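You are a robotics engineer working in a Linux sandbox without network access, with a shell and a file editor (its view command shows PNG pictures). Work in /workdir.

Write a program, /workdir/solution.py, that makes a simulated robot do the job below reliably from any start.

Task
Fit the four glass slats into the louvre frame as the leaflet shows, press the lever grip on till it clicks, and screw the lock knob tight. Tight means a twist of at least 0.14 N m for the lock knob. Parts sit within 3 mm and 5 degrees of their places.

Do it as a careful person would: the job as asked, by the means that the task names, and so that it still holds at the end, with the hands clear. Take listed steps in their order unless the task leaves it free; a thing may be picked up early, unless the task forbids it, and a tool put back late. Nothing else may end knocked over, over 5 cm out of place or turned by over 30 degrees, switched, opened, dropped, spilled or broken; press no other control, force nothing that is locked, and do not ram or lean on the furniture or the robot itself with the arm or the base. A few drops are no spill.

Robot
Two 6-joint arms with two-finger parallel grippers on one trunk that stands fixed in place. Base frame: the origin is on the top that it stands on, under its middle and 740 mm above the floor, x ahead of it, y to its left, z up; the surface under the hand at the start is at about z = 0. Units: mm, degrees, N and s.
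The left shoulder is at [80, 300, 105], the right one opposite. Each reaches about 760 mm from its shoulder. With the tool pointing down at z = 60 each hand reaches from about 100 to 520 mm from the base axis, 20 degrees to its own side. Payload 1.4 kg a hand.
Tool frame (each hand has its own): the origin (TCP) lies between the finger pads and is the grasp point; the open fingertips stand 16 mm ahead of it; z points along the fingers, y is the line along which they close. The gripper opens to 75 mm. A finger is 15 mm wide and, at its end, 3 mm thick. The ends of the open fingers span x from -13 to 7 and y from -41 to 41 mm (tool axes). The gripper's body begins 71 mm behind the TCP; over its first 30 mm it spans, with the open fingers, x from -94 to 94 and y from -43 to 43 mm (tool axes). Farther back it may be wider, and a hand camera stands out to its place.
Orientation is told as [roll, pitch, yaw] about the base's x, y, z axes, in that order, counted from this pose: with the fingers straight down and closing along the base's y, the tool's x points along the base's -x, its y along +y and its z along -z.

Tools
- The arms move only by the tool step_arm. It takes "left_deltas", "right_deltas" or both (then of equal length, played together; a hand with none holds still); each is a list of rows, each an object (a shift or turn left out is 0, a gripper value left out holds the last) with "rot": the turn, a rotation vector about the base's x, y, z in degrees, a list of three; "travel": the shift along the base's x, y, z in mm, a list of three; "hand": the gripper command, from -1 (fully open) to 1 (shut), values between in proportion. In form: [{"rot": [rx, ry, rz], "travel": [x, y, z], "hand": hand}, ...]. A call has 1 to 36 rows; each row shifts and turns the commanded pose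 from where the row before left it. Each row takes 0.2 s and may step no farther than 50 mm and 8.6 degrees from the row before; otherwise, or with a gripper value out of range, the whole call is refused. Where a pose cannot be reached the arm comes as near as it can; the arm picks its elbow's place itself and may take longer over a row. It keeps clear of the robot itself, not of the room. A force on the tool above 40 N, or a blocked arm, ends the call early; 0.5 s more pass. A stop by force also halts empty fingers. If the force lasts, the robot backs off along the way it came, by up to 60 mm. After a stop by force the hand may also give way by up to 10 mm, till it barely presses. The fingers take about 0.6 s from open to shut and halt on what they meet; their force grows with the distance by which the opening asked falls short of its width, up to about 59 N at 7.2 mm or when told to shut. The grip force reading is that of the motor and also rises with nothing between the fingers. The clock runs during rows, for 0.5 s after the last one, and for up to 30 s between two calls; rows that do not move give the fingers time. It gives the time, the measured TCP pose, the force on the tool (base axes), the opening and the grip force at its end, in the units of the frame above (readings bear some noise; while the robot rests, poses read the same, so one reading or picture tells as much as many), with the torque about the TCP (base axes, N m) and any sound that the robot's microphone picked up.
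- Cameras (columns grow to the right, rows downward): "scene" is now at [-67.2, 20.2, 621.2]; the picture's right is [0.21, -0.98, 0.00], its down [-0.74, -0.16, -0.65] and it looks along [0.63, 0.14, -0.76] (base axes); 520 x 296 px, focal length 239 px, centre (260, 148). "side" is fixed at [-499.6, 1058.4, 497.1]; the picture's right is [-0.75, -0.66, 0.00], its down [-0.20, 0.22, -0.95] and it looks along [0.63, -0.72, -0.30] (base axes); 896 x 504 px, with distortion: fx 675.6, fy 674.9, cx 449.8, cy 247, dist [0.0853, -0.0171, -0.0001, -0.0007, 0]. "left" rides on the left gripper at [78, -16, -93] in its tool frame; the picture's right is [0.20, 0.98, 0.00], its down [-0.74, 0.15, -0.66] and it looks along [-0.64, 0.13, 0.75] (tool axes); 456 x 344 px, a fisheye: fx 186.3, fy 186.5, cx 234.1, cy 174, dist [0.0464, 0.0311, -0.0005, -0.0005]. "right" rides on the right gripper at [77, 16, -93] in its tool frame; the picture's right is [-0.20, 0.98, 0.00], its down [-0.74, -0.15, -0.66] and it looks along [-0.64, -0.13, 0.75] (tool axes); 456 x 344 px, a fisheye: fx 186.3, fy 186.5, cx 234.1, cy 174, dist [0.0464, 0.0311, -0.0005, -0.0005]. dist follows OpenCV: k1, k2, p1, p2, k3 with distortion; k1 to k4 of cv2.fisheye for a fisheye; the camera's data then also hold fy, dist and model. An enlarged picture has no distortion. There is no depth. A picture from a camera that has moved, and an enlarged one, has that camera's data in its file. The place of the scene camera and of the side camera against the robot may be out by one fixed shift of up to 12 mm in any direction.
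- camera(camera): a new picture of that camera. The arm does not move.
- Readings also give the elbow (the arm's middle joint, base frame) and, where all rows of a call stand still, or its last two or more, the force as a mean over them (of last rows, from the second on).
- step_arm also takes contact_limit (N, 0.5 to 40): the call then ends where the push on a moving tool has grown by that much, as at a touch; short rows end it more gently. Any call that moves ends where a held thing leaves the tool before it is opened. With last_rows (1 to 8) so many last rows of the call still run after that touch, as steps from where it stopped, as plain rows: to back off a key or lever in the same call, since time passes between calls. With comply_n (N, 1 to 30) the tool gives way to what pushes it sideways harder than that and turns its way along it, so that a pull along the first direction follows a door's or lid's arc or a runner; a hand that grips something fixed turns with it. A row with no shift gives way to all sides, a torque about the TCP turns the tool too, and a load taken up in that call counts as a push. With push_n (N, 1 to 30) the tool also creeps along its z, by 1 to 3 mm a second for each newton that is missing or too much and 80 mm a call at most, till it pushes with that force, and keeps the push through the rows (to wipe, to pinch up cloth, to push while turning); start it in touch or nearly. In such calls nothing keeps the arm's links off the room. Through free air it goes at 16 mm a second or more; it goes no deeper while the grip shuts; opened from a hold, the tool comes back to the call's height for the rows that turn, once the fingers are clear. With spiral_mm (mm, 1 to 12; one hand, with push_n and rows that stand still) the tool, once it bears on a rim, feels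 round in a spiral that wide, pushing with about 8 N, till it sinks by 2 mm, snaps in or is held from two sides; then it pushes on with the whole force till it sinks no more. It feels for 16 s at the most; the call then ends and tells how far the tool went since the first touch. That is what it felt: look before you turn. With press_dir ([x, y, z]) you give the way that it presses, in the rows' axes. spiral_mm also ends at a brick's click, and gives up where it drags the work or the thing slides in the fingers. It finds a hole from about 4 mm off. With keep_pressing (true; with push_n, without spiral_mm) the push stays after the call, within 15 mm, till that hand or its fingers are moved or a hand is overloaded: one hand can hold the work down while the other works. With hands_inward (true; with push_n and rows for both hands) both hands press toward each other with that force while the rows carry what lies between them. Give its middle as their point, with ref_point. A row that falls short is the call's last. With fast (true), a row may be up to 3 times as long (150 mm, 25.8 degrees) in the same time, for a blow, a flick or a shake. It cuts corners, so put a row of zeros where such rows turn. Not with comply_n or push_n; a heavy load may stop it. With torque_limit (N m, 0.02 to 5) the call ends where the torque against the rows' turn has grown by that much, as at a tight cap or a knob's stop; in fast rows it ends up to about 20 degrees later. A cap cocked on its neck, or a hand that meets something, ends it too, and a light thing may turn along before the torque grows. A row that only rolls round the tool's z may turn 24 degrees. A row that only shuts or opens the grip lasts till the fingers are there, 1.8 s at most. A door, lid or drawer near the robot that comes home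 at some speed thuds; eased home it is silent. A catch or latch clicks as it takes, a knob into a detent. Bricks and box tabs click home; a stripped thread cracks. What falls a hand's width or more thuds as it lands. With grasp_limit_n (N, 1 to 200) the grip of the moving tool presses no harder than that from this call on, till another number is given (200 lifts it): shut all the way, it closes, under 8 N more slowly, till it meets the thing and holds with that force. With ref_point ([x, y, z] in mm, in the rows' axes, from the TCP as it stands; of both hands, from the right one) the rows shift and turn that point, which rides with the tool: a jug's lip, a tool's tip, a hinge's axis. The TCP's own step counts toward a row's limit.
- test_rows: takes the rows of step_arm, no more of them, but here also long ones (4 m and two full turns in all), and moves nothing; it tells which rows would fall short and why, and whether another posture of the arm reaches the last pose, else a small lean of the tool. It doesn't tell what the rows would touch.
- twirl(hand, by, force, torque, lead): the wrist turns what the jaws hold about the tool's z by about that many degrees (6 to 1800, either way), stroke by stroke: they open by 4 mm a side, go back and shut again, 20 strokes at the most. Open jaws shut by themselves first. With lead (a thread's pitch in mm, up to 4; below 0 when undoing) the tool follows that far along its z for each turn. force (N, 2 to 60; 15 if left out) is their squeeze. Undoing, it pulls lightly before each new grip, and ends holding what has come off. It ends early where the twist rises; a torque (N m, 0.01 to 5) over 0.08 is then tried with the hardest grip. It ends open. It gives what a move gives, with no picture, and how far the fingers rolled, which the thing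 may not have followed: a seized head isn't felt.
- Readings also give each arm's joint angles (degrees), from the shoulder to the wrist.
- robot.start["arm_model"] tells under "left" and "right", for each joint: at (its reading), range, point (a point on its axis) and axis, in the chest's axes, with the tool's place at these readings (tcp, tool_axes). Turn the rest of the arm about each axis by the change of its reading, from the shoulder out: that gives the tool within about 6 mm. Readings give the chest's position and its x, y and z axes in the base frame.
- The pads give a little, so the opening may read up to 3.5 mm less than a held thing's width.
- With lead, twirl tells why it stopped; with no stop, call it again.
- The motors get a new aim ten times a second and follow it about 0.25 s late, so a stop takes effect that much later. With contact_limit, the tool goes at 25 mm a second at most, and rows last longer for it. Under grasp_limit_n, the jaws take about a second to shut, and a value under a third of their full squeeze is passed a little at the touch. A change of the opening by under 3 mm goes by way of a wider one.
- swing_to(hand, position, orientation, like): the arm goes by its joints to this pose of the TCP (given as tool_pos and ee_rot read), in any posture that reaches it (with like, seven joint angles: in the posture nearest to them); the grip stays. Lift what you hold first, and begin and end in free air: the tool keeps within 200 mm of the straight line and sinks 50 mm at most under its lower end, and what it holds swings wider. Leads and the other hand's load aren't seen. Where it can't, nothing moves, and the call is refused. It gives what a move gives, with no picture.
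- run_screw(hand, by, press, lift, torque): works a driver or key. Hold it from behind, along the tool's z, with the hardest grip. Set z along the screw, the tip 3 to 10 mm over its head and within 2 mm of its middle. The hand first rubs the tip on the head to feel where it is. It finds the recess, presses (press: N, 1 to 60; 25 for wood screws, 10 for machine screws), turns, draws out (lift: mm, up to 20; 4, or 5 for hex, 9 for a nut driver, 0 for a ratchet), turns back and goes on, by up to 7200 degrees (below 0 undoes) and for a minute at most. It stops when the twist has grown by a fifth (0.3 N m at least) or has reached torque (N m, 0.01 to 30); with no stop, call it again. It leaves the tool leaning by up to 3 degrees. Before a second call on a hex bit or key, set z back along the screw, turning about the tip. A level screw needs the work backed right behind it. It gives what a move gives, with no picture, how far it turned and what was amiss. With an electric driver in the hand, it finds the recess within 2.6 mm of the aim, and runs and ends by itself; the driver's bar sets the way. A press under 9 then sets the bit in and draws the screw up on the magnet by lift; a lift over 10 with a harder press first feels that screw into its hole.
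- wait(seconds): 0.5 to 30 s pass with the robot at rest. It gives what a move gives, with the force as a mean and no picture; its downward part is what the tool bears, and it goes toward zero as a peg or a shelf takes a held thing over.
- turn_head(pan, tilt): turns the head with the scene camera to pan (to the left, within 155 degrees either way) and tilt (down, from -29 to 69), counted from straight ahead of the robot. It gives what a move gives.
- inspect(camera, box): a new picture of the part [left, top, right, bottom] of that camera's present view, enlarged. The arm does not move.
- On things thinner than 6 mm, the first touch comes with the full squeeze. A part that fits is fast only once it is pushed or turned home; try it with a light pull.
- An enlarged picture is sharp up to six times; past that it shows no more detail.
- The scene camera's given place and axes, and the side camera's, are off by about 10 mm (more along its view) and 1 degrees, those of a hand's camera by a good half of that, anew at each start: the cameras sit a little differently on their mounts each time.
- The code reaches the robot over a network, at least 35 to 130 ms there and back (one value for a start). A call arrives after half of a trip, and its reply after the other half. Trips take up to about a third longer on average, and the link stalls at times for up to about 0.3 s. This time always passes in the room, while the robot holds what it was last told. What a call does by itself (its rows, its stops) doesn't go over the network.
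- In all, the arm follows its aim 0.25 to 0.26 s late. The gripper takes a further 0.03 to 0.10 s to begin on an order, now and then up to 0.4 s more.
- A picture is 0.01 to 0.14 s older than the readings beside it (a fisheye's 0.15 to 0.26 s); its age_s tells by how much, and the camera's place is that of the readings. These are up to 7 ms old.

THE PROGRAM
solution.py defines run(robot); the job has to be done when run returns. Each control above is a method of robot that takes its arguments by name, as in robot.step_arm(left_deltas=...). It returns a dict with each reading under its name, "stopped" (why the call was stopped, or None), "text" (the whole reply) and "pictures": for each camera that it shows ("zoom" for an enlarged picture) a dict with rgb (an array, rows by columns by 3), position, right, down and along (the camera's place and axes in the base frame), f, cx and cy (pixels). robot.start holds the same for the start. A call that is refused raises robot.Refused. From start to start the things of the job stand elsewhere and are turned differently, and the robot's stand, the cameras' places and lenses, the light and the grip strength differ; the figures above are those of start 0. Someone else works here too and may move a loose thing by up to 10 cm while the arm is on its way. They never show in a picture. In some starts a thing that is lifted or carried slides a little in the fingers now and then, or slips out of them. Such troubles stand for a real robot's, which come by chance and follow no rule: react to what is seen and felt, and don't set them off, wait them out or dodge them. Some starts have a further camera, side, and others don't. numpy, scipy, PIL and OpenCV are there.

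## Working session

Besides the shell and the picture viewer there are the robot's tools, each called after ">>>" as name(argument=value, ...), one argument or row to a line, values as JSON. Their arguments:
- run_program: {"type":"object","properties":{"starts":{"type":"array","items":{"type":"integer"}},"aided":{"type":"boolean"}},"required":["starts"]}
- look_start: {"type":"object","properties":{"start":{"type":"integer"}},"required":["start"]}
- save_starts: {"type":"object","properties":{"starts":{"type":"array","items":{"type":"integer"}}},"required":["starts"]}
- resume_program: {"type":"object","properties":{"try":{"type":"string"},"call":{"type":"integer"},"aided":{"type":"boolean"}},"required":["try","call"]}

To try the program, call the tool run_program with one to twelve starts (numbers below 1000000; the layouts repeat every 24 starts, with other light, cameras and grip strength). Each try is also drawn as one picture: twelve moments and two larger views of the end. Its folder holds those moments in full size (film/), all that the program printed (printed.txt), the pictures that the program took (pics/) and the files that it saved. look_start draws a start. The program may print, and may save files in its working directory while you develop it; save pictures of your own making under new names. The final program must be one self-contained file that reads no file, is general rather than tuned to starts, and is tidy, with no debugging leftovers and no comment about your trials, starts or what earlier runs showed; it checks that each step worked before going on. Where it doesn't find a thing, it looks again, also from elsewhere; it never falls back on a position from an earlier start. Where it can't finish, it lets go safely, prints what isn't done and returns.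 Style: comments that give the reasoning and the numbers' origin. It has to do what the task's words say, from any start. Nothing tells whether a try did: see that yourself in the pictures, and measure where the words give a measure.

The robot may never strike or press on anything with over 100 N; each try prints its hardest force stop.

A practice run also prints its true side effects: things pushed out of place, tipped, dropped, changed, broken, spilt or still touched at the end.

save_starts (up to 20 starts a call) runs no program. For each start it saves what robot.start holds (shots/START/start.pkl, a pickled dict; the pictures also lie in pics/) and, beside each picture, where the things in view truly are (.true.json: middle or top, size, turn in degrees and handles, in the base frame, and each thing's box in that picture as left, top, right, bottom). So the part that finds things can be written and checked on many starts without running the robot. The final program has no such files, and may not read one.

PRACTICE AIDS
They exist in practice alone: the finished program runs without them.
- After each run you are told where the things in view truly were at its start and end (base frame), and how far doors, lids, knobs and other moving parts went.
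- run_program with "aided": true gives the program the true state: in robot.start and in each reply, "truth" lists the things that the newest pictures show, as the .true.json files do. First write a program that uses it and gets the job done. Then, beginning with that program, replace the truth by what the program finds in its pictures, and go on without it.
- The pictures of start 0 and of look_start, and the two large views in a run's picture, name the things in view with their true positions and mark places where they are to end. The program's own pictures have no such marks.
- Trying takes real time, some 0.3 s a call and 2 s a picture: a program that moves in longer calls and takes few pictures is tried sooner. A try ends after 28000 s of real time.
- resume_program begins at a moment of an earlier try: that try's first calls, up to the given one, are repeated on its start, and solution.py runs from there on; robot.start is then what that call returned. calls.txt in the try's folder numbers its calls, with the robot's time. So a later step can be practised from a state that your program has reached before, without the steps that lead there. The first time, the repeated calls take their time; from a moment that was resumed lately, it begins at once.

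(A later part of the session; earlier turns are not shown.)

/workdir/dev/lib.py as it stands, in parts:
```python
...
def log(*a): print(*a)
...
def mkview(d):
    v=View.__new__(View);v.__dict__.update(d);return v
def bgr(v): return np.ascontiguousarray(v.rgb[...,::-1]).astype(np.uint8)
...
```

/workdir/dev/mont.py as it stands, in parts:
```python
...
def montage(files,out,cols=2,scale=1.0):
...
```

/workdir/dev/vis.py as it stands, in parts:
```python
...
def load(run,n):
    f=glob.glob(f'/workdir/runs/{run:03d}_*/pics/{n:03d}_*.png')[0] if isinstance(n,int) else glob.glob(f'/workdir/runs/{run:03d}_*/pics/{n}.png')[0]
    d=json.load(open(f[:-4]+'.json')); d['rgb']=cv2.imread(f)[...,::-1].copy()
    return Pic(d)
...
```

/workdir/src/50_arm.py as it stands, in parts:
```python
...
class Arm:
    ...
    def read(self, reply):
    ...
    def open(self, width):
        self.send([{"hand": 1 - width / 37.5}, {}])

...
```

```bash
cd /workdir && cat src/50_arm.py
```

```text
# A joint sticks until its command is 0.5 to 1 degree away. A command that trembles by these
# amounts, row by row, just breaks the friction: the tool then shakes by about 1 mm, but follows
# to 0.5 mm. Shoulder and elbow go opposite ways so that their shaking partly cancels.
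TREMBLE = np.array([0.95, 1.9, -1.7, 1.45, 1.35, 1.35])
SHOULDER_TREMBLE = 1.4  # more by this times the sine of its angle, since its friction grows with the load
PACE = np.array([2.2, 2.2, 2.5, 3.5, 3.5, 4.5])  # degrees a row in free air: about 80 mm/s at the tool
REACH_MARGIN = np.array([6, 6, 16, 5, 12, 6])  # degrees kept from the joints' ends in planning


def ease(count):
    return (1 - np.cos(np.pi * np.arange(1, count + 1) / count)) / 2


class Arm:
    """One arm with its camera. It takes and tells true poses in frame axes.

    How its readings err is learnt from every picture of the frame, with a Kalman filter. The
    errors are: a nudge of the frame's place, an offset of each joint and a nudge of the tool.
    """

    def __init__(self, robot, side):
        self.robot, self.side = robot, side
        self.chain = Chain(robot.start["arm_model"][side], robot.start["chest position"])
        self.base = np.eye(4)  # the base in frame axes, once the frame is found
        self.errors = np.zeros(18)
        self.doubt = np.diag(np.r_[10, 10, 2, 0.1, 0.1, 1.5, [1.5] * 6, [1.0] * 3, [0.4] * 3] ** 2)
        self.calibrated = False
        self.read(robot.start)
        self.lens = View(robot.start["pictures"][side])
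        self.mount = inv(self.told) @ self.lens.told  # the camera in tool axes
        self.aim = self.told  # the commanded pose, on which the next row builds
        self.wanted = self.q  # the joint angles that are meant by it
        self.lead = np.zeros(6)  # what is added to them against sag

    # -- where it is

    def read(self, reply):
        self.told = pose(Rotation.from_euler("xyz", reply[self.side + "_ee_rot"], degrees=True).as_matrix() @ DOWN,
                         reply[self.side + "_tool_pos"])
        self.q = np.array(reply[self.side + "_joint angles"])[Chain.USED]
        # Joint angles are told to 0.1 degree, the tool's place to 0.1 mm: together they are finer.
        T, slopes = self.chain.forward(self.q)
        miss = np.r_[self.told[:3, 3] - T[:3, 3], rotvec(self.told[:3, :3] @ T[:3, :3].T)]
        self.q = self.q + np.linalg.solve(slopes.T @ slopes + 4 * np.eye(6), slopes.T @ miss)
        self.width, self.force = reply[self.side + "_width"], np.array(reply[self.side + "_ft_force"])
        self.reply = reply

    def tool_at(self, q, errors=None):
        errors = self.errors if errors is None else errors
        reached = nudge(np.eye(4), errors[:6]) @ self.base @ self.chain.forward(q + errors[6:12])[0]
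        return nudge(reached, errors[12:])

    def joints_for(self, poses):
        base, tool = nudge(np.eye(4), self.errors[:6]) @ self.base, nudge(np.eye(4), self.errors[12:])
        return self.chain.inverse(inv(base) @ np.array(poses) @ inv(tool)) - self.errors[6:12]

    def spare(self, poses):
        """Degrees by which the poses keep within the planning range of the joints."""
        return self.chain.margin(self.joints_for(poses), REACH_MARGIN)

    @property
    def tool(self):
        return self.tool_at(self.q)

    @property
    def goal(self):
        return self.tool_at(self.wanted)

    def hand(self):
        """The solids of the hand that its own camera may see."""
        return moved(fingers(self.width) + knuckles(self.width) + [PALM], self.tool)

    def hull(self, width):
        """Points on the hand and its camera, in tool axes."""
        y = np.sign(self.mount[1, 3]) * 16
        camera = block("finger", (66, 100), (y - 16, y + 16), (-120, -82))
        return wireframe(fingers(width) + knuckles(width) + [PALM, WRIST, camera], 16)

    # -- seeing

    def picture(self, box=None):
        if box is None:
            view = View(self.robot.camera(camera=self.side)["pictures"][self.side])
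        else:
            view = View(self.robot.inspect(camera=self.side, box=[int(v) for v in box])["pictures"]["zoom"])
        view.at = self.tool @ self.mount
        return view

    def close_up(self, point, radius):
        """An enlarged picture of a ball of that radius."""
        seen = apply(inv(self.tool @ self.mount), point)
        half = max(self.lens.f[0] * radius / norm(seen), 30)  # a smaller box shows no more detail
        middle = np.clip(self.lens.project(seen), half + 1, self.lens.size - half - 1)
        return self.picture([*(middle - half), *(middle + half)])

    def find_mount(self):
        """Measure where the camera sits, from the fingers' outline at two openings."""
        shots = []
        for width in (75, 8):
            self.open(width)
            shots.append((self.picture([134, 90, 334, 270]), self.width))
        for depth in (0, 9, -9):  # the mount errs most along the view
            mount, doubt, support = nudge(self.mount, np.r_[0, 0, depth, 0, 0, 0]), spread((4, 4, 7), 0.35), []
            for view, width in shots:
                view.at = mount
                mount, fit = locate(view, fingers(width), doubt, knuckles(width) + [PALM])
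                doubt = fit.doubt + spread(0.15, 0.02)
                support.append(fit.support)
            log("mount", self.side, step_between(self.mount, mount), support)  # DBG
            if min(support) > 0.6:
                self.mount = mount
                return
        raise Trouble(f"the {self.side} camera does not show its fingers clearly")

    def look(self, others):
        """Take a picture and learn from the frame in it where the tool is. None if it isn't recognised."""
        view = self.picture()

        def camera(errors):
            return self.tool_at(self.q, errors) @ self.mount

        # Between looks the gears' play (0.1 degree) is taken up anew, and the frame may shift.
        self.doubt = self.doubt + np.diag(np.r_[0.3, 0.3, 0.1, 0, 0, 0.05, [0.12] * 6, [0] * 6] ** 2)
        slopes = np.stack([step_between(view.at, camera(self.errors + step)) / 0.01
                           for step in 0.01 * np.eye(18)], 1)
        prior, expected = slopes @ self.doubt @ slopes.T, view.at
        for wider in (1, 3):
            view.at = expected
            seen, fit = locate(view, FRAME, prior * wider ** 2, others, self.hand())
            log("look", self.side, step_between(expected, seen), fit.support, fit.count, np.sqrt(np.diag(fit.doubt)))  # DBG
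            if fit.support > 0.64 and fit.count > 40:
                break
        else:
            return None
        gain = self.doubt @ slopes.T @ np.linalg.inv(prior)
        for _ in range(3):
            self.errors = self.errors + gain @ step_between(camera(self.errors), seen)
        self.doubt = wider ** 2 * (self.doubt - gain @ prior @ gain.T) + gain @ fit.doubt @ gain.T
        view.at = camera(self.errors)
        return view

    # -- moving

    def send(self, rows, **options):
        self.read(self.robot.step_arm(**{self.side + "_deltas": rows}, **options))
        if self.reply["stopped"]:
            self.take_over()
            raise Trouble(f"the {self.side} arm was stopped: {self.reply['stopped']}")

    def take_over(self):
        """Go on from where the arm stands, after the robot has set the command itself."""
        self.aim, self.wanted = self.told, self.q

    def play(self, path, tremble=False):
        """Go through joint angles, one to a row."""
        commands = np.array(path) + self.lead
        if tremble:
            size = TREMBLE + np.outer(np.sin(np.radians(commands[:, 1])), np.eye(6)[1] * SHOULDER_TREMBLE)
            commands += size * (-1) ** np.arange(len(path))[::-1, None]
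        # The last row stands still, so that the next picture, which is 0.25 s old, shows the arm at rest.
        commands = np.vstack([commands] + [path[-1] + self.lead] * (1 + tremble))
        aims = self.chain.forward(np.clip(commands, self.chain.low + 0.5, self.chain.high - 0.5))[0]
        rows = []
        for aim in aims:
            travel, spin = aim[:3, 3] - self.aim[:3, 3], rotvec(aim[:3, :3] @ self.aim[:3, :3].T)
            parts = int(max(norm(travel) / 49, norm(spin) / 8.5)) + 1
            rows += [{"travel": (travel / parts).tolist(), "rot": (spin / parts).tolist()}] * parts
            self.aim = aim
        self.wanted = path[-1]
        for start in range(0, len(rows), 36):
            self.send(rows[start:start + 36])

    def line_to(self, goal, pace, gently=True):
        start = self.goal
        travel, spin = goal[:3, 3] - start[:3, 3], rotvec(goal[:3, :3] @ start[:3, :3].T)
        count = int(max(norm(travel), 4 * norm(spin)) / pace) + 1
        parts = ease(count) if gently else np.arange(1, count + 1) / count
        path = self.joints_for([pose(rot(spin * t) @ start[:3, :3], start[:3, 3] + travel * t) for t in parts])
        if self.chain.margin(path[-1]) < 0 or np.isnan(path).any():
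            raise Trouble(f"the {self.side} arm does not reach {goal[:3, 3].round()}")
        return path

    def move(self, goal, pace=12):
        """In a straight line, at so many mm a row; it ends up to 8 mm short."""
        self.play(self.line_to(goal, pace))

    def creep(self, goal, pace=2.5, dwell=6):
        """Slowly and exactly. Gives by how much the tool stays off the goal."""
        path = self.line_to(goal, pace, gently=False)
        self.play(np.vstack([path] + [path[-1]] * dwell), tremble=True)
        log("creep", goal[:3, 3], self.tool[:3, 3] - goal[:3, 3], self.q - self.wanted, self.force)  # DBG
        return self.tool[:3, 3] - goal[:3, 3]

    def settle(self, goal, within=0.8):
        """Creep to a goal in free air, and learn the sag there. Height counts less, as it matters less."""
        for gain in (0.9, 0.7, 0.5, 0.4):
            miss = norm(self.creep(goal, pace=4, dwell=9) * [1, 1, 0.4])
            if miss < within and norm(step_between(goal, self.tool)[3:]) < 0.5 * within:
                return
            self.lead = np.clip(self.lead + gain * (self.wanted - self.q), -5, 5)
        if miss > 4:
            raise Trouble(f"the {self.side} hand stays {miss:.0f} mm off its goal")

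    def route(self, end, points, obstacles):
        """A path through joint space that keeps the points (tool axes) clear; None if there is none.

        Shoulder or elbow may be raised after the start and before the end.
        """
        lifts = [np.zeros(6)] + [-size * np.eye(6)[joint] for size in (5, 10, 16, 24, 36) for joint in (1, 2)]
        ends = np.array([self.wanted, end])
        needed = clearance(points, self.tool_at(ends), obstacles) - 2
        for first, second in sorted(itertools.product(lifts, lifts), key=lambda pair: -np.sum(pair)):
            corners = np.array([ends[0], ends[0] + first, end + second, end])
            if self.chain.margin(corners).min() < min(3, self.chain.margin(ends).min()):
                continue
            path = np.vstack([a + np.outer(ease(int((abs(b - a) / PACE).max()) + 1), b - a)
                              for a, b in zip(corners, corners[1:])])
            poses = self.tool_at(path)
            # Near its ends the path may be as close as they are; it has to gain 1 mm in 4 from there.
            away = norm(poses[:, None, :3, 3] - self.tool_at(ends)[:, :3, 3], axis=-1)
            if (clearance(points, poses, obstacles) > np.minimum((needed + away / 4).min(1), 22)).all():
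                return path

    def travel(self, goal, obstacles, load=()):
        """Go round the obstacles to a pose or to joint angles. load: solids in tool axes."""
        end = self.joints_for(goal)[0] if np.ndim(goal) == 2 else goal
        points = np.vstack([self.hull(self.width)] + [wireframe([solid]) for solid in load])
        path = self.route(end, points, obstacles) if self.chain.margin(end) > 0 else None
        if path is None:
            raise Trouble(f"the {self.side} arm has no clear way")
        self.play(path)

    def open(self, width):
        self.send([{"hand": 1 - width / 37.5}, {}])

    def shut(self):
        self.send([{"hand": 1.0}, {}])
```

```bash
cd /workdir && cat src/60_bench.py src/70_slats.py src/90_run.py; cat dev/harness.py dev/build.py dev/ed.py dev/lib.py
```

```text
# ---------------------------------------------------------------- the bench

class Bench:
    """Both arms, and what is known to stand where."""

    def __init__(self, robot):
        self.robot = robot
        self.arms = [Arm(robot, side) for side in ("left", "right")]
        self.racked = {y: shift([0, y, BOARD_TOP + SLAT_HALF[2]]) for y in RACK}
        self.fitted = {}  # name: solids in the frame
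        self.loose = {}  # name: solids that lie about
        self.busy = None  # the arm that is out of its parking place

    def things(self, but=None):
        """Everything but the frame itself and the thing named (a slat in the rack, by its y)."""
        solids = [SLAT[0].moved(T) for y, T in self.racked.items() if y != but]
        solids += [solid for name, body in {**self.fitted, **self.loose}.items() if name != but for solid in body]
        return FITTINGS + [TABLE] + solids

    def obstacles(self, but=None):
        shoulders = [lathe("vague", [(55, 0), (55, 160)], apply(arm.base, arm.chain.points[0]), 8) for arm in self.arms]
        return FRAME + [GROUND, LEAFLET] + shoulders + self.things(but)

    def scenery(self, arm, but=None):
        return FRAME + self.things(but) + arm.hand()

    @staticmethod
    def parking(arm):
        """Folded, 200 mm over the table and turned away to its own side."""
        return np.array([-60.0, -20, 102, 78, 90, 0])

    def begin(self):
        for arm in self.arms:
            # A hand may start low among the parts. Straight up it gets only with some lean.
            wrist = apply(arm.goal, [-44, 0, 0]) - arm.chain.points[0]
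            outward = turn(20 * unit(np.cross(wrist, Z)), arm.goal[:3, 3])
            arm.move(shift(Z * max(195 - arm.goal[2, 3], 0)) @ outward @ arm.goal)
            arm.travel(self.parking(arm), [GROUND.moved(shift(Z * 140))])
        base = self.find_frame()
        for arm in self.arms:
            arm.base = base

    def find_frame(self):
        """The base in frame axes, to about 20 mm, from the head camera."""
        body = FRAME + [SLAT[0].moved(T) for T in self.racked.values()]
        for pan, tilt in ((12, 52), (-15, 52), (40, 52), (0, 40), (-40, 52)):
            self.robot.turn_head(pan=pan, tilt=tilt)
            view = View(self.robot.camera(camera="scene")["pictures"]["scene"])
            view.at = view.told
            for guess in frame_guesses(view):
                for prior in (spread(14, (1, 1, 4)), spread(5, 1)):
                    fit = Fit([view], body, guess, prior, moved(FITTINGS + [TABLE], guess), 3)
                    guess = fit.T
                log("frame", guess[:3, 3], fit.support)  # DBG
                if fit.support > 0.7 and fit.count > 100:
                    return inv(pose(rot(Z * rotvec(guess[:3, :3])[2]), guess[:3, 3] * [1, 1, 0]))
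        raise Trouble("the louvre frame is not in sight")

    def park(self):
        if self.busy:
            self.busy.travel(self.parking(self.busy), self.obstacles())
            self.busy = None

    def call(self, arm):
        if self.busy is not arm:
            self.park()
            self.busy = arm

    def calibrate(self, arm):
        """Measure the camera's mount, then the joints' offsets from several views of the frame."""
        self.call(arm)
        arm.find_mount()
        middle = apply(inv(arm.base), [0, -50, 0]) - arm.chain.points[0]
        heading = np.degrees(np.arctan2(middle[1], middle[0])) * arm.chain.axes[0, 2]
        seen = 0
        for swing, shoulder, bend, tilt, roll in ((0, -10, 75, 90, 0), (-10, 5, 70, 105, 25), (10, -15, 80, 78, -20),
                                                  (-15, 0, 60, 90, 0), (15, 10, 70, 90, 15), (0, -20, 60, 90, -30)):
            arm.travel(np.array([heading + swing, shoulder, 82 - shoulder, bend, tilt, roll]), self.obstacles())
            seen += arm.look(self.things()) is not None
            if seen == 3:
                arm.calibrated = True
                return
        raise Trouble(f"the {arm.side} camera does not recognise the frame")

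    def look(self, arm, held=(), but=None):
        """A picture that tells the arm anew where it is. held: solids in tool axes."""
        others = self.things(but) + moved(held, arm.tool)
        return arm.look(others) or arm.look(others) or arm.picture()


# ---------------------------------------------------------------- slats

SLAT_OPENING = 28  # leaves 11 mm to the slat and 13 mm to its neighbours in the rack
LOWER_CORNERS = np.array([[-1, 0, -1], [1, 0, -1]]) * SLAT_HALF
ENTRY = CHANNEL_TOP - CHANNEL_FLOOR  # how far a slat goes down in its channels


def raised(T, mm):
    return shift(Z * mm) @ T


def seat_of(slot):
    return shift([0, slot, CHANNEL_FLOOR + SLAT_HALF[2]])


def over_edge(grasp):
    """How far the tool has to rise from a grasp till its tips are 12 mm over the slat."""
    return SLAT_HALF[2] - grasp[2, 3] + 16 + 12


def plan_slat(bench, places):
    """The arm and the grasp (the tool in the slat's axes) that serve all these places of a slat.

    Best is a deep grasp over the centre of gravity; for far places the tool has to lean more
    and take hold nearer to the end.
    """
    choices = sorted(itertools.product(range(-60, 1, 15), range(10, 61, 10), (18, 12, 6), (0, 180)),
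                     key=lambda c: -c[0] + 0.7 * abs(c[1] - 20) - 1.5 * c[2])
    grasps = np.array([turn(Z * yaw) @ tool_pose([x, 0, SLAT_HALF[2] - depth], lean)
                       for x, lean, depth, yaw in choices])
    spare = {arm: np.min([arm.spare(place @ grasps) for place in places], 0) for arm in bench.arms}
    for index, grasp in enumerate(grasps):
        arm = max(bench.arms, key=lambda arm: spare[arm][index])
        if spare[arm][index] < 0:
            continue
        hull = arm.hull(SLAT_OPENING)
        if (clearance(hull, grasp, SLAT).min() > 8
                and clearance(hull, np.array(places) @ grasp, FRAME + [GROUND, LEAFLET]).min() > 8):
            log("plan", arm.side, choices[index], spare[arm][index])  # DBG
            return arm, grasp
    raise Trouble("no arm reaches both the slat and its channels")


def see_slat(bench, arm, view, guess, prior, but=None):
    """The pose of a slat near the guess, or None."""
    others = bench.scenery(arm, but)
    fit = Fit([view], SLAT, guess, prior, others, 3)
    green = share_of_glass(view, fit.T, others)
    log("slat", step_between(guess, fit.T), fit.support, fit.count, green, np.sqrt(np.diag(fit.doubt)))  # DBG
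    return fit.T if fit.support > 0.55 and green > 0.6 else None


def share_of_glass(view, T, others):
    """How much of what would be seen of a slat at T is green."""
    points = apply(T, np.mgrid[-0.9:0.9:13j, 0:1, -0.9:0.9:9j].reshape(3, -1).T * SLAT_HALF)
    eye, pixels = view.at[:3, 3], view.pixels(points)
    free = view.shows(pixels) & (first_hit(others, eye, unit(points - eye))[1] > norm(points - eye, axis=1))
    columns, rows = pixels[free].round().astype(int).T
    return (tint(view.rgb[rows, columns])[:, 0] < 0.1).sum() / max(free.sum(), 5)


def see_held_slat(bench, arm, held):
    """Look at the frame and at the slat in the fingers; gives the slat's pose in tool axes."""
    if arm.width < 1:
        raise Trouble("the slat has left the fingers")
    view = bench.look(arm, moved(SLAT, held))
    # The pads keep it in their plane, but within that it may slide and swing.
    for slide, swing in ((2, 1.5), (10, 8)):
        slat = see_slat(bench, arm, view, arm.tool @ held, spread((slide, 0.4, slide), (0.5, swing, 0.4)))
        if slat is not None:
            return inv(arm.tool) @ slat
    raise Trouble("the slat is not seen in the fingers")


def take_slat(bench, groove, slot):
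    """Lift the slat out of its groove; gives the arm and the slat's pose in tool axes."""
    slat, seat = bench.racked[groove], seat_of(slot)
    places = [slat, raised(slat, 46), raised(seat, ENTRY + 24), seat]
    arm, grasp = plan_slat(bench, places)
    while not arm.calibrated:
        bench.calibrate(arm)
        arm, grasp = plan_slat(bench, places)
    bench.call(arm)
    arm.open(SLAT_OPENING)
    arm.travel(raised(slat @ grasp, over_edge(grasp) + 6), bench.obstacles())
    arm.settle(raised(slat @ grasp, over_edge(grasp)), within=3)
    # It can slide along the groove and lean about its foot.
    foot = np.eye(6)
    foot[1, 3] = -np.radians(SLAT_HALF[2])
    slat = see_slat(bench, arm, bench.look(arm), slat, foot @ spread((4, 0.7, 0.5), (1.5, 0.2, 0.4)) @ foot.T, groove)
    if slat is None:
        del bench.racked[groove]
        raise Trouble("no slat stands in this groove")
    slat = shift([slat[0, 3], groove, BOARD_TOP + SLAT_HALF[2]])  # the closing fingers set it upright
    arm.settle(raised(slat @ grasp, over_edge(grasp)), within=2)
    arm.settle(slat @ grasp, within=1.5)
    arm.shut()
    log("width", arm.width, arm.reply[arm.side + "_grip_force"])  # DBG
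    held = inv(arm.tool) @ slat
    del bench.racked[groove]
    arm.creep(raised(arm.goal, 40), pace=4, dwell=0)
    heights = [mm for mm in range(0, 81, 10) if arm.spare(raised(arm.goal, mm)) > 0]
    arm.move(raised(arm.goal, max(heights, default=0)))
    return arm, held


def insert_slat(bench, arm, held, slot):
    """Line the slat up over its channels and lower it to their floor."""
    seat = seat_of(slot)
    for height in (12, 6, 6, 6, 6):
        above = raised(seat, ENTRY + height)
        arm.settle(above @ inv(held), within=0.8 if height == 6 else 3)
        held = see_held_slat(bench, arm, held)
        off = apply(arm.tool @ held, LOWER_CORNERS) - apply(above, LOWER_CORNERS)
        log("off", *off)  # DBG
        if height == 6 and abs(off[:, :2]).max() < 1.2:
            break
    for height in (ENTRY - 10, ENTRY - 28, ENTRY - 48, ENTRY - 68, -2):
        if arm.creep(raised(seat, height) @ inv(held), dwell=3)[2] > 6:
            arm.creep(raised(seat, ENTRY + 12) @ inv(held), pace=5, dwell=0)
            raise Trouble("the slat does not go down its channels")
    return held


def fit_slat(bench, slot):
    if not bench.racked:
        raise Trouble("no slat is left in the rack")
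    arm, held = take_slat(bench, max(bench.racked), slot)
    unloaded, seat = arm.lead, seat_of(slot)
    held = see_held_slat(bench, arm, held)
    arm.travel(raised(seat, ENTRY + 24) @ inv(held), bench.obstacles(), moved(SLAT, held))
    held = insert_slat(bench, arm, held, slot)
    arm.lead = unloaded
    arm.play([arm.q] * 4, tremble=True)
    arm.open(SLAT_OPENING)
    bench.fitted[slot] = moved(SLAT, seat)
    arm.creep(raised(arm.goal, over_edge(inv(held)) + 6), pace=5, dwell=0)
    slat = see_slat(bench, arm, bench.look(arm), seat, spread((2, 0.7, 4), (0.7, 2, 0.4)), slot)
    if slat is None or norm(slat[:3, 3] - seat[:3, 3]) > 2.5:
        raise Trouble("the slat does not sit on the floor of its channels")


def run(robot):
    bench = Bench(robot)
    bench.begin()
    for slot in SLOTS:
        fit_slat(bench, slot)
    bench.park()


# ======== development harness
import pickle, os, traceback, time as _time
np.set_printoptions(precision=2, suppress=True, linewidth=250)
_S = {'n': 0, 't': 0, 'fit': 0, 'lines': [], 'rec': [], 'truth': {}, 'dir': '.', 'echo': False}
def log(*a):
    s = '%d %.0fs f%d ' % (_S['n'], _S['t'], _S['fit']) + ' '.join('%.2f' % x if isinstance(x, (float, np.floating)) else str(np.array(x)) if isinstance(x, list) else str(x) for x in a)
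    _S['lines'].append(s)
    if _S['echo']: print(s)
_fit = Fit.__init__
def _overlay(self, *a, **k):
    _fit(self, *a, **k); _S['fit'] += 1
    if not _S.get('draw'): return
    lo, hi = _S['draw']
    if not lo <= _S['fit'] <= hi: return
    for n, view in enumerate(self.views):
        sc = 1.5
        im = cv2.resize(np.ascontiguousarray(view.rgb[..., ::-1]).astype(np.uint8), None, fx=sc, fy=sc, interpolation=cv2.INTER_CUBIC)
        o = Outline(view, self.body, self.T, self.others, 5)
        if len(o.points):
            off, lk = o.nearest_edges(2)
            for p, ok in zip(o.pixels, (abs(off) < 1.2) & (lk > .15)):
                cv2.circle(im, tuple(np.round(((p + .5) * sc - .5) * 16).astype(int)), 14, (255, 255, 0) if ok else (255, 0, 255), -1, cv2.LINE_AA, 4)
        cv2.putText(im, 'call %d sup %.2f' % (_S['n'], self.support), (120, 14), 0, .5, (0, 255, 255), 1)
        cv2.imwrite('%s/f%03d%s.png' % (_S['dir'], _S['fit'], 'bcd'[n - 1] if n else ''), im)
Fit.__init__ = _overlay
class _Rec:
    def __init__(s, r):
        s._r = r; s.start = r.start; s.Refused = r.Refused; s._keep('start', {}, r.start)
    def _keep(s, name, k, r):
        d = dict(r)
        d['pictures'] = {c: {**p, 'rgb': cv2.imencode('.png', np.asarray(p['rgb'], np.uint8))[1]} for c, p in (r.get('pictures') or {}).items()}
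        _S['rec'].append((name, k, d))
    def __getattr__(s, name):
        def call(**k):
            r = getattr(s._r, name)(**k); _S['n'] += 1; _S['t'] = r.get('time', _S['t'])
            if not _S['echo']: s._keep(name, k, r)
            for t in r.get('truth') or []: _S['truth'][t['name']] = t
            odd = [l for l in r['text'].split('\n') if not l.startswith(('time', 'left_', 'right_', 'chest', 'head pan', 'left joints', 'right joints'))]
            if odd and name not in ('camera', 'inspect'): log('TEXT', name, ' | '.join(odd))
            return r
        return call
_run = run
def run(robot):
    try:
        _run(_Rec(robot))
    except Exception:
        log(traceback.format_exc()); print('EXC at call', _S['n'], traceback.format_exc()[-250:])
    finally:
        if not _S['echo']:
            open('log.txt', 'w').write('\n'.join(_S['lines']) + '\n'); pickle.dump(_S['rec'], open('rec.pkl', 'wb'))
import glob,sys,re,time,shutil
s=''.join(open(f).read() for f in sorted(glob.glob('/workdir/src/*.py')))
if 'final' in sys.argv: s=''.join(l for l in s.splitlines(True) if '# DBG' not in l)
else:
    for f in sys.argv[1:]: s+='\n'+open(f).read()
    s+=open('/workdir/dev/harness.py').read()
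compile(s,'s','exec');open('/workdir/solution.py','w').write(s)
n=max(int(d.split('/')[-1][:3]) for d in glob.glob('/workdir/runs/[0-9]*'))+1
open('/workdir/dev/versions/%03d.py'%n,'w').write(s);print('built for run',n,len(s.splitlines()),'lines')
def sub(f,*pairs):
    f='/workdir/src/'+f if not f.startswith('/') else f
    import glob
    f=glob.glob(f+'*')[0]
    s=open(f).read()
    for a,b in pairs:
        assert s.count(a)==1,(f,a,s.count(a))
        s=s.replace(a,b)
    open(f,'w').write(s)
import glob,json,pickle,sys,time,os
os.environ.setdefault('OMP_NUM_THREADS','1');os.environ.setdefault('OPENBLAS_NUM_THREADS','1')
for _f in sorted(glob.glob('/workdir/src/[1-8]*.py')): exec(compile(open(_f).read(),_f,'exec'))
def log(*a): print(*a)
from mont import montage
np.set_printoptions(precision=2,suppress=True,linewidth=220)
def loadpic(f):
    d=json.load(open(f[:-4]+'.json')); d['rgb']=cv2.imread(f)[...,::-1].copy(); return d
def overlay(view,items,scale=2,text=''):
    im=cv2.resize(np.ascontiguousarray(view.rgb[...,::-1]).astype(np.uint8),None,fx=scale,fy=scale,interpolation=cv2.INTER_CUBIC)
    for body,T,others in items:
        o=Outline(view,body,T,list(others),4)
        if len(o.points)<1: continue
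        off,lk=o.nearest_edges(2)
        for p,ok in zip(o.pixels,(abs(off)<1.2)&(lk>.15)):
            cv2.circle(im,tuple(np.round(((p+.5)*scale-.5)*16).astype(int)),14,(255,255,0) if ok else (255,0,255),-1,cv2.LINE_AA,4)
    cv2.putText(im,text,(3,14),0,0.5,(0,255,255),1)
    return im
def rpy(a): return Rotation.from_euler('xyz',a,degrees=True).as_matrix()@DOWN
def mkview(d):
    v=View.__new__(View);v.__dict__.update(d);return v
def bgr(v): return np.ascontiguousarray(v.rgb[...,::-1]).astype(np.uint8)
def mksolids(L): return [Solid(**d) for d in L]
```

View /workdir/start0/pics/000_side.png

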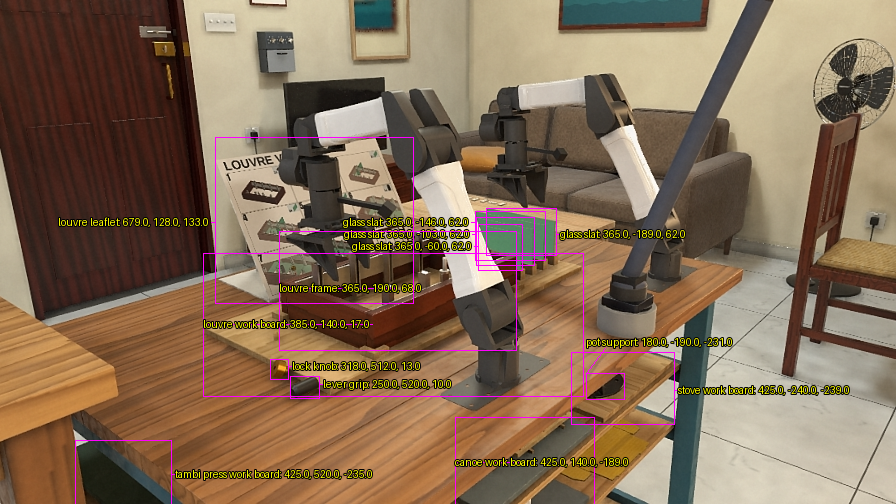

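```bash
cd /workdir && cat dev/exp7.py dev/replay.py dev/mont.py; ls runs; ls runs/016_start0 runs/016_start0/pics; nproc; free -g
```

```text
def run(robot):
    rng=np.random.default_rng(int(robot.start['left_tool_pos'][2]*10));b=Bench(robot);b.begin();a=b.arms[0];b.calibrate(a);a.open(75);D={'survey':[],'close':[]}
    for y in (250,380):
        m=apply(inv(a.base),[-20,y,0])-a.chain.points[0];h=np.degrees(np.arctan2(m[1],m[0]))*a.chain.axes[0,2]
        sh=-32 if y==250 else -10
        a.travel(np.array([h,sh,82-sh,80,90,0]),b.obstacles());v=b.look(a);D['survey'].append((v.__dict__,a.tool))
    F=np.array(_S['truth']['louvre frame']['centre'])*[1,1,0];D['F']=F;D['truth']=dict(_S['truth'])
    for nm in('lever grip','lock knob'):
        p=np.array(_S['truth'][nm]['centre'])-F;m=p-apply(a.base,a.chain.points[0]);h=np.degrees(np.arctan2(m[1],m[0]))
        for sg,lean in((1,5),(-1,25)):
            for k in range(100):
                T=tool_pose(p*[1,1,0]+Z*rng.uniform(80,100),lean+rng.uniform(-5,5),h+sg*rng.uniform(20,70)+(k>50)*rng.uniform(-90,90))
                if a.spare(T)>0 and clearance(a.hull(75),T,b.obstacles())>15:
                    try: a.travel(T,b.obstacles()+[GROUND.moved(shift(Z*50))])
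                    except Trouble: continue
                    v=b.look(a);D['close'].append((nm,v.__dict__,a.close_up(p,34).__dict__,a.tool));break
    pickle.dump(D,open('parts.pkl','wb'))
"""replay.py RUNDIR lo hi [cur]: replays the recorded replies; draws fits lo..hi into /tmp/ov"""
import sys,os,pickle,cv2,glob,shutil
os.environ['OPENBLAS_NUM_THREADS']='1'
d=glob.glob('/workdir/runs/'+sys.argv[1])[0];lo,hi=map(int,sys.argv[2:4])
src='/workdir/solution.py' if 'cur' in sys.argv else '/workdir/dev/versions/%s.py'%max(v[:3] for v in os.listdir('/workdir/dev/versions') if v[:3]<=os.path.basename(d)[:3])
G={};exec(compile(open(src).read(),src,'exec'),G)
rec=pickle.load(open(d+'/rec.pkl','rb'))
def dec(r): return {**r,'pictures':{c:{**p,'rgb':cv2.imdecode(p['rgb'],1)} for c,p in r['pictures'].items()}}
shutil.rmtree('/tmp/ov',ignore_errors=True);os.makedirs('/tmp/ov')
S=G['_S'];S.update(echo=True,draw=(lo,hi),dir='/tmp/ov')
fits={};f0=G['Fit'].__init__
def keep(self,*a,**k):
    f0(self,*a,**k)
    if lo<=S['fit']<=hi:
        sol=lambda L:[s.__dict__ for s in L]
        fits[S['fit']]={**self.__dict__,'views':[dict(v.__dict__) for v in self.views],'body':sol(self.body),'others':sol(self.others),'truth':dict(S['truth'])}
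G['Fit'].__init__=keep
G['print']=lambda *a:S['fit']>=lo and 'q' not in sys.argv and print(*a)
class R:
    class Refused(Exception): pass
    start=dec(rec[0][2]);i=0
    def __getattr__(s,name):
        def call(**k):
            s.i+=1
            if s.i>=len(rec) or rec[s.i][0]!=name or S['fit']>=hi:
                if S['fit']<hi: print('replay ends/diverges at',s.i,name)
                raise SystemExit
            return dec(rec[s.i][2])
        return call
try: G['run'](R())
except SystemExit: pass
pickle.dump(fits,open('/tmp/fits.pkl','wb'))
from mont import montage
F=sorted(glob.glob('/tmp/ov/*.png'))
if F: montage(F[:12],'/tmp/a.png',min(len(F),2 if len(F)<5 else 3),1 if len(F)<5 else .75)
import sys,cv2,numpy as np
def montage(files,out,cols=2,scale=1.0):
    ims=[cv2.imread(f) if isinstance(f,str) else f for f in files]
    ims=[cv2.resize(i,None,fx=scale,fy=scale,interpolation=cv2.INTER_CUBIC if scale>1 else cv2.INTER_AREA) for i in ims]
    h=max(i.shape[0] for i in ims);w=max(i.shape[1] for i in ims)
    rows=(len(ims)+cols-1)//cols
    M=np.zeros((rows*h,cols*w,3),np.uint8)
    for k,i in enumerate(ims):
        i=i.copy()
        if isinstance(files[k],str): cv2.putText(i,files[k].split('/')[-1][:-4],(3,12),0,0.45,(0,255,255),1)
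        M[k//cols*h:k//cols*h+i.shape[0],k%cols*w:k%cols*w+i.shape[1]]=i
    cv2.imwrite(out,M)
if __name__=='__main__':
    montage(sys.argv[4:],sys.argv[1],int(sys.argv[2]),float(sys.argv[3]))
003_start0
004_start1
005_start0
006_start0
007_start0
008_start1
008_start11
008_start4
008_start5
009_start10
009_start14
009_start2
010_start2
010_start6
011_start3
011_start7
012_start2
012_start4
013_start2
013_start4
014_start2
014_start4
015_start2
016_start0
016_start1
016_start10
016_start11
016_start19
016_start24
016_start25
016_start5
016_start7
016_start8
runs/016_start0:
calls.txt
film
film.png
log.txt
parts.pkl
pics
printed.txt
rec.pkl
solution.py

runs/016_start0/pics:
000_left.json
000_left.png
000_right.json
000_right.png
000_scene.json
000_scene.png
000_side.json
000_side.png
008_scene.json
008_scene.png
010_zoom.json
010_zoom.png
012_zoom.json
012_zoom.png
016_left.json
016_left.png
019_left.json
019_left.png
021_left.json
021_left.png
026_left.json
026_left.png
028_left.json
028_left.png
031_left.json
031_left.png
032_zoom.json
032_zoom.png
035_left.json
035_left.png
036_zoom.json
036_zoom.png
039_left.json
039_left.png
040_zoom.json
040_zoom.png
042_left.json
042_left.png
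043_zoom.json
043_zoom.png
2
               total        used        free      shared  buff/cache   available
Mem:               3           0           3           0           0           3
Swap:              0           0           0
```

```bash
cd /workdir/dev && cat > /tmp/t.py <<'E'
exec(open('/workdir/dev/lib.py').read())
ims=[];zs=[]
for n in (0,1,5,7,8,10,11,19,24,25):
    D=pickle.load(open(f'/workdir/runs/016_start{n}/parts.pkl','rb'))
    if n in (0,5,11): 
        for v,t in D['survey']: ims.append(bgr(mkview(v)))
    for nm,v,z,t in D['close']: zs.append(cv2.resize(bgr(mkview(z)),(190,190),interpolation=cv2.INTER_AREA)); sz=z['rgb'].shape
    print(n,sz,[(np.array(D['truth'][k]['centre'])-D['F'],D['truth'][k].get('tilt')) for k in ('lever grip','lock knob')], D['survey'][0][0]['at'][:3,3], D['survey'][1][0]['at'][:3,3])
montage(ims,'/tmp/a.png',2,1.6);montage(zs,'/tmp/b.png',8)
E
PYTHONPATH=/workdir/dev python3 /tmp/t.py
```

```text
Traceback (most recent call last):
  File "/tmp/t.py", line 1, in <module>
    exec(open('/workdir/dev/lib.py').read())
    ~~~~^^^^^^^^^^^^^^^^^^^^^^^^^^^^^^^^^^^^
  File "<string>", line 3, in <module>
  File "/workdir/src/10_geometry.py", line 15, in <module>
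    import cv2
ModuleNotFoundError: No module named 'cv2'
```

View /tmp/a.png

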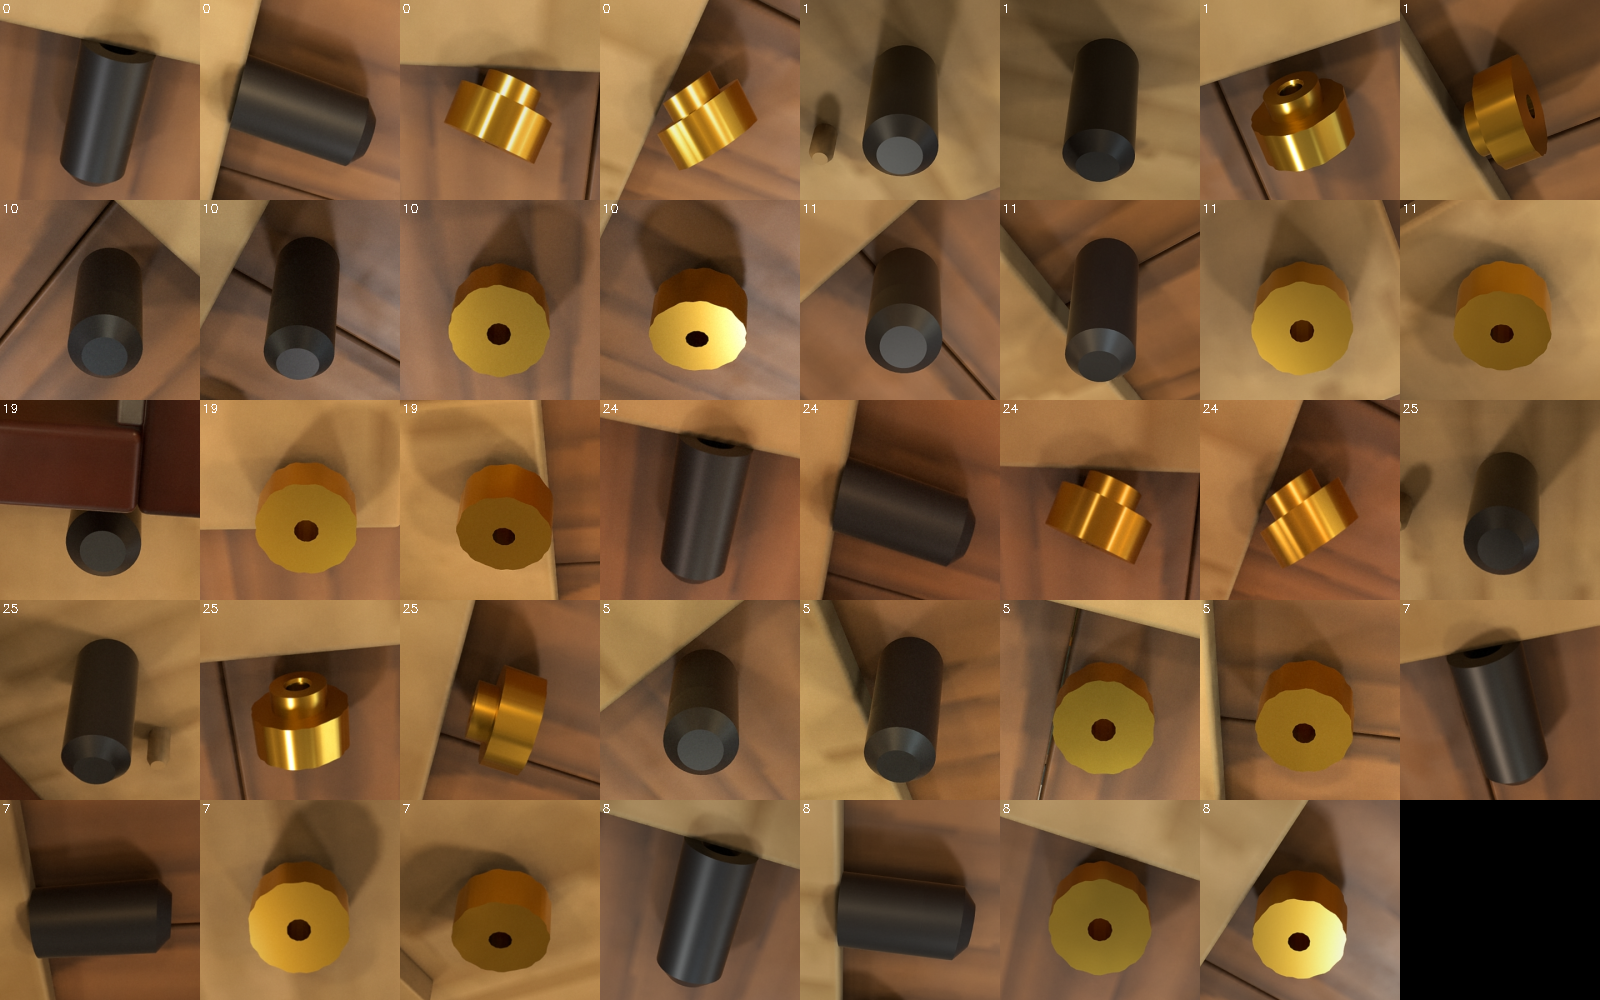

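View /tmp/b.png

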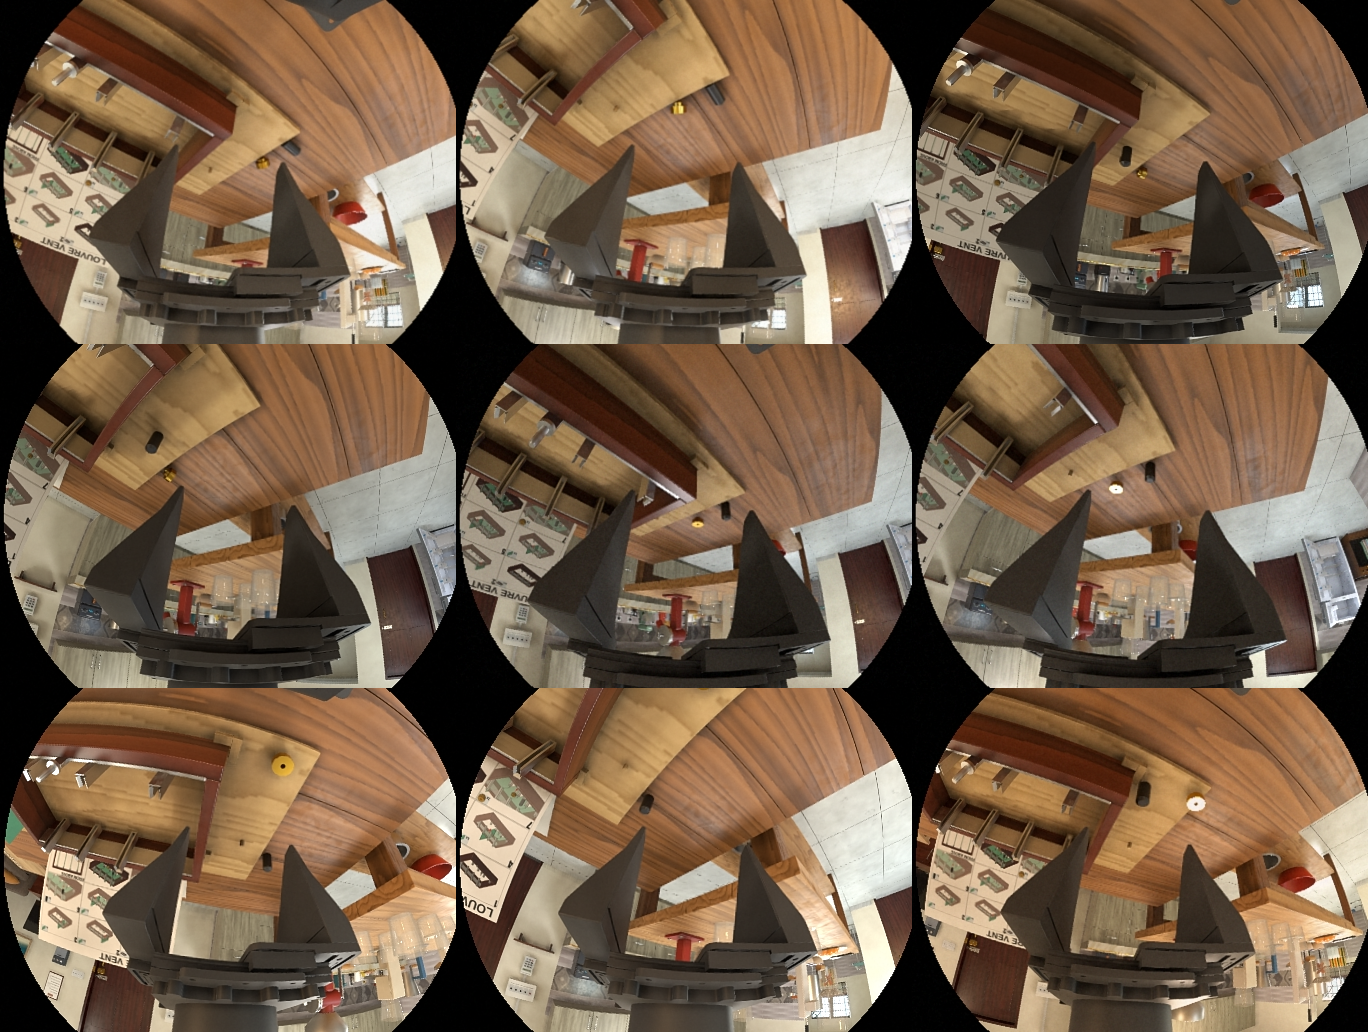

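```bash
cd /workdir/dev && sed -i "s|^from mont import montage|sys.path.insert(0,'/workdir/dev')\nfrom mont import montage|" lib.py && cat > /tmp/t.py <<'E'
exec(open('/workdir/dev/lib.py').read())
def maps(rgb):
    r,g,b=np.moveaxis(np.log(cv2.GaussianBlur(rgb,(0,0),0.7)+10),-1,0)
    return r-b, r+b-2*g, g-b
zs=[];ss=[]
for n in (0,1,5,7,8,10,11,19,24,25):
    D=pickle.load(open(f'/workdir/runs/016_start{n}/parts.pkl','rb'))
    for k,(nm,v,z,t) in enumerate(D['close']):
        im=cv2.resize(z['rgb'],(130,130),interpolation=cv2.INTER_AREA)
        a,b_,c=maps(im)
        m=a/1.2 if nm=='lever grip' else c/1.6
        zs.append(np.hstack([im[...,::-1].astype(np.uint8),cv2.applyColorMap(np.clip(m*255,0,255).astype(np.uint8),cv2.COLORMAP_JET)]))
    print(n,z['rgb'].shape,[(np.array(D['truth'][k]['centre'])-D['F'],D['truth'][k].get('tilt')) for k in ('lever grip','lock knob')], D['survey'][0][0]['at'][:3,3], D['survey'][1][0]['at'][:3,3])
montage(zs,'/tmp/b.png',6)
E
python3 /tmp/t.py
```

```text
0 (456, 456, 3) [(array([-115.,  330.,   10.]), 89), (array([-47., 322.,  13.]), 60)] [-257.02  108.47  246.68] [-190.65  184.66  279.16]
1 (456, 456, 3) [(array([ 16., 254.,  32.]), 0), (array([ 72., 326.,  13.]), 90)] [-252.62  118.26  242.18] [-195.67  195.67  275.08]
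5 (456, 456, 3) [(array([-27., 325.,  20.]), 0), (array([-88., 337.,   9.]), 0)] [-257.44  194.89  253.03] [-174.36  248.61  285.66]
7 (456, 456, 3) [(array([ 83., 330.,  10.]), 89), (array([109., 253.,  21.]), 0)] [-199.3   110.86  234.92] [-144.8   196.94  268.36]
8 (456, 456, 3) [(array([ -4., 330.,  10.]), 89), (array([ 54., 328.,   9.]), 0)] [-211.22   76.77  239.58] [-165.8   161.44  273.38]
10 (456, 456, 3) [(array([-89., 332.,  20.]), 0), (array([ -2., 345.,   9.]), 0)] [-255.17   33.62  233.59] [-207.36  112.49  267.01]
11 (456, 456, 3) [(array([ 90., 328.,  20.]), 0), (array([-120.,  265.,   21.]), 0)] [-207.12  196.39  254.83] [-126.51  263.64  286.11]
19 (456, 456, 3) [(array([-97., 222.,  32.]), 0), (array([-122.,  299.,   21.]), 0)] [-262.54  162.09  251.26] [-194.47  230.53  284.16]
24 (456, 456, 3) [(array([-115.,  330.,   10.]), 89), (array([-47., 322.,  13.]), 60)] [-247.88  118.63  238.39] [-183.75  196.31  271.38]
25 (456, 456, 3) [(array([ 16., 254.,  32.]), 0), (array([ 72., 326.,  13.]), 90)] [-255.57  120.37  249.09] [-200.19  196.7   282.48]
```

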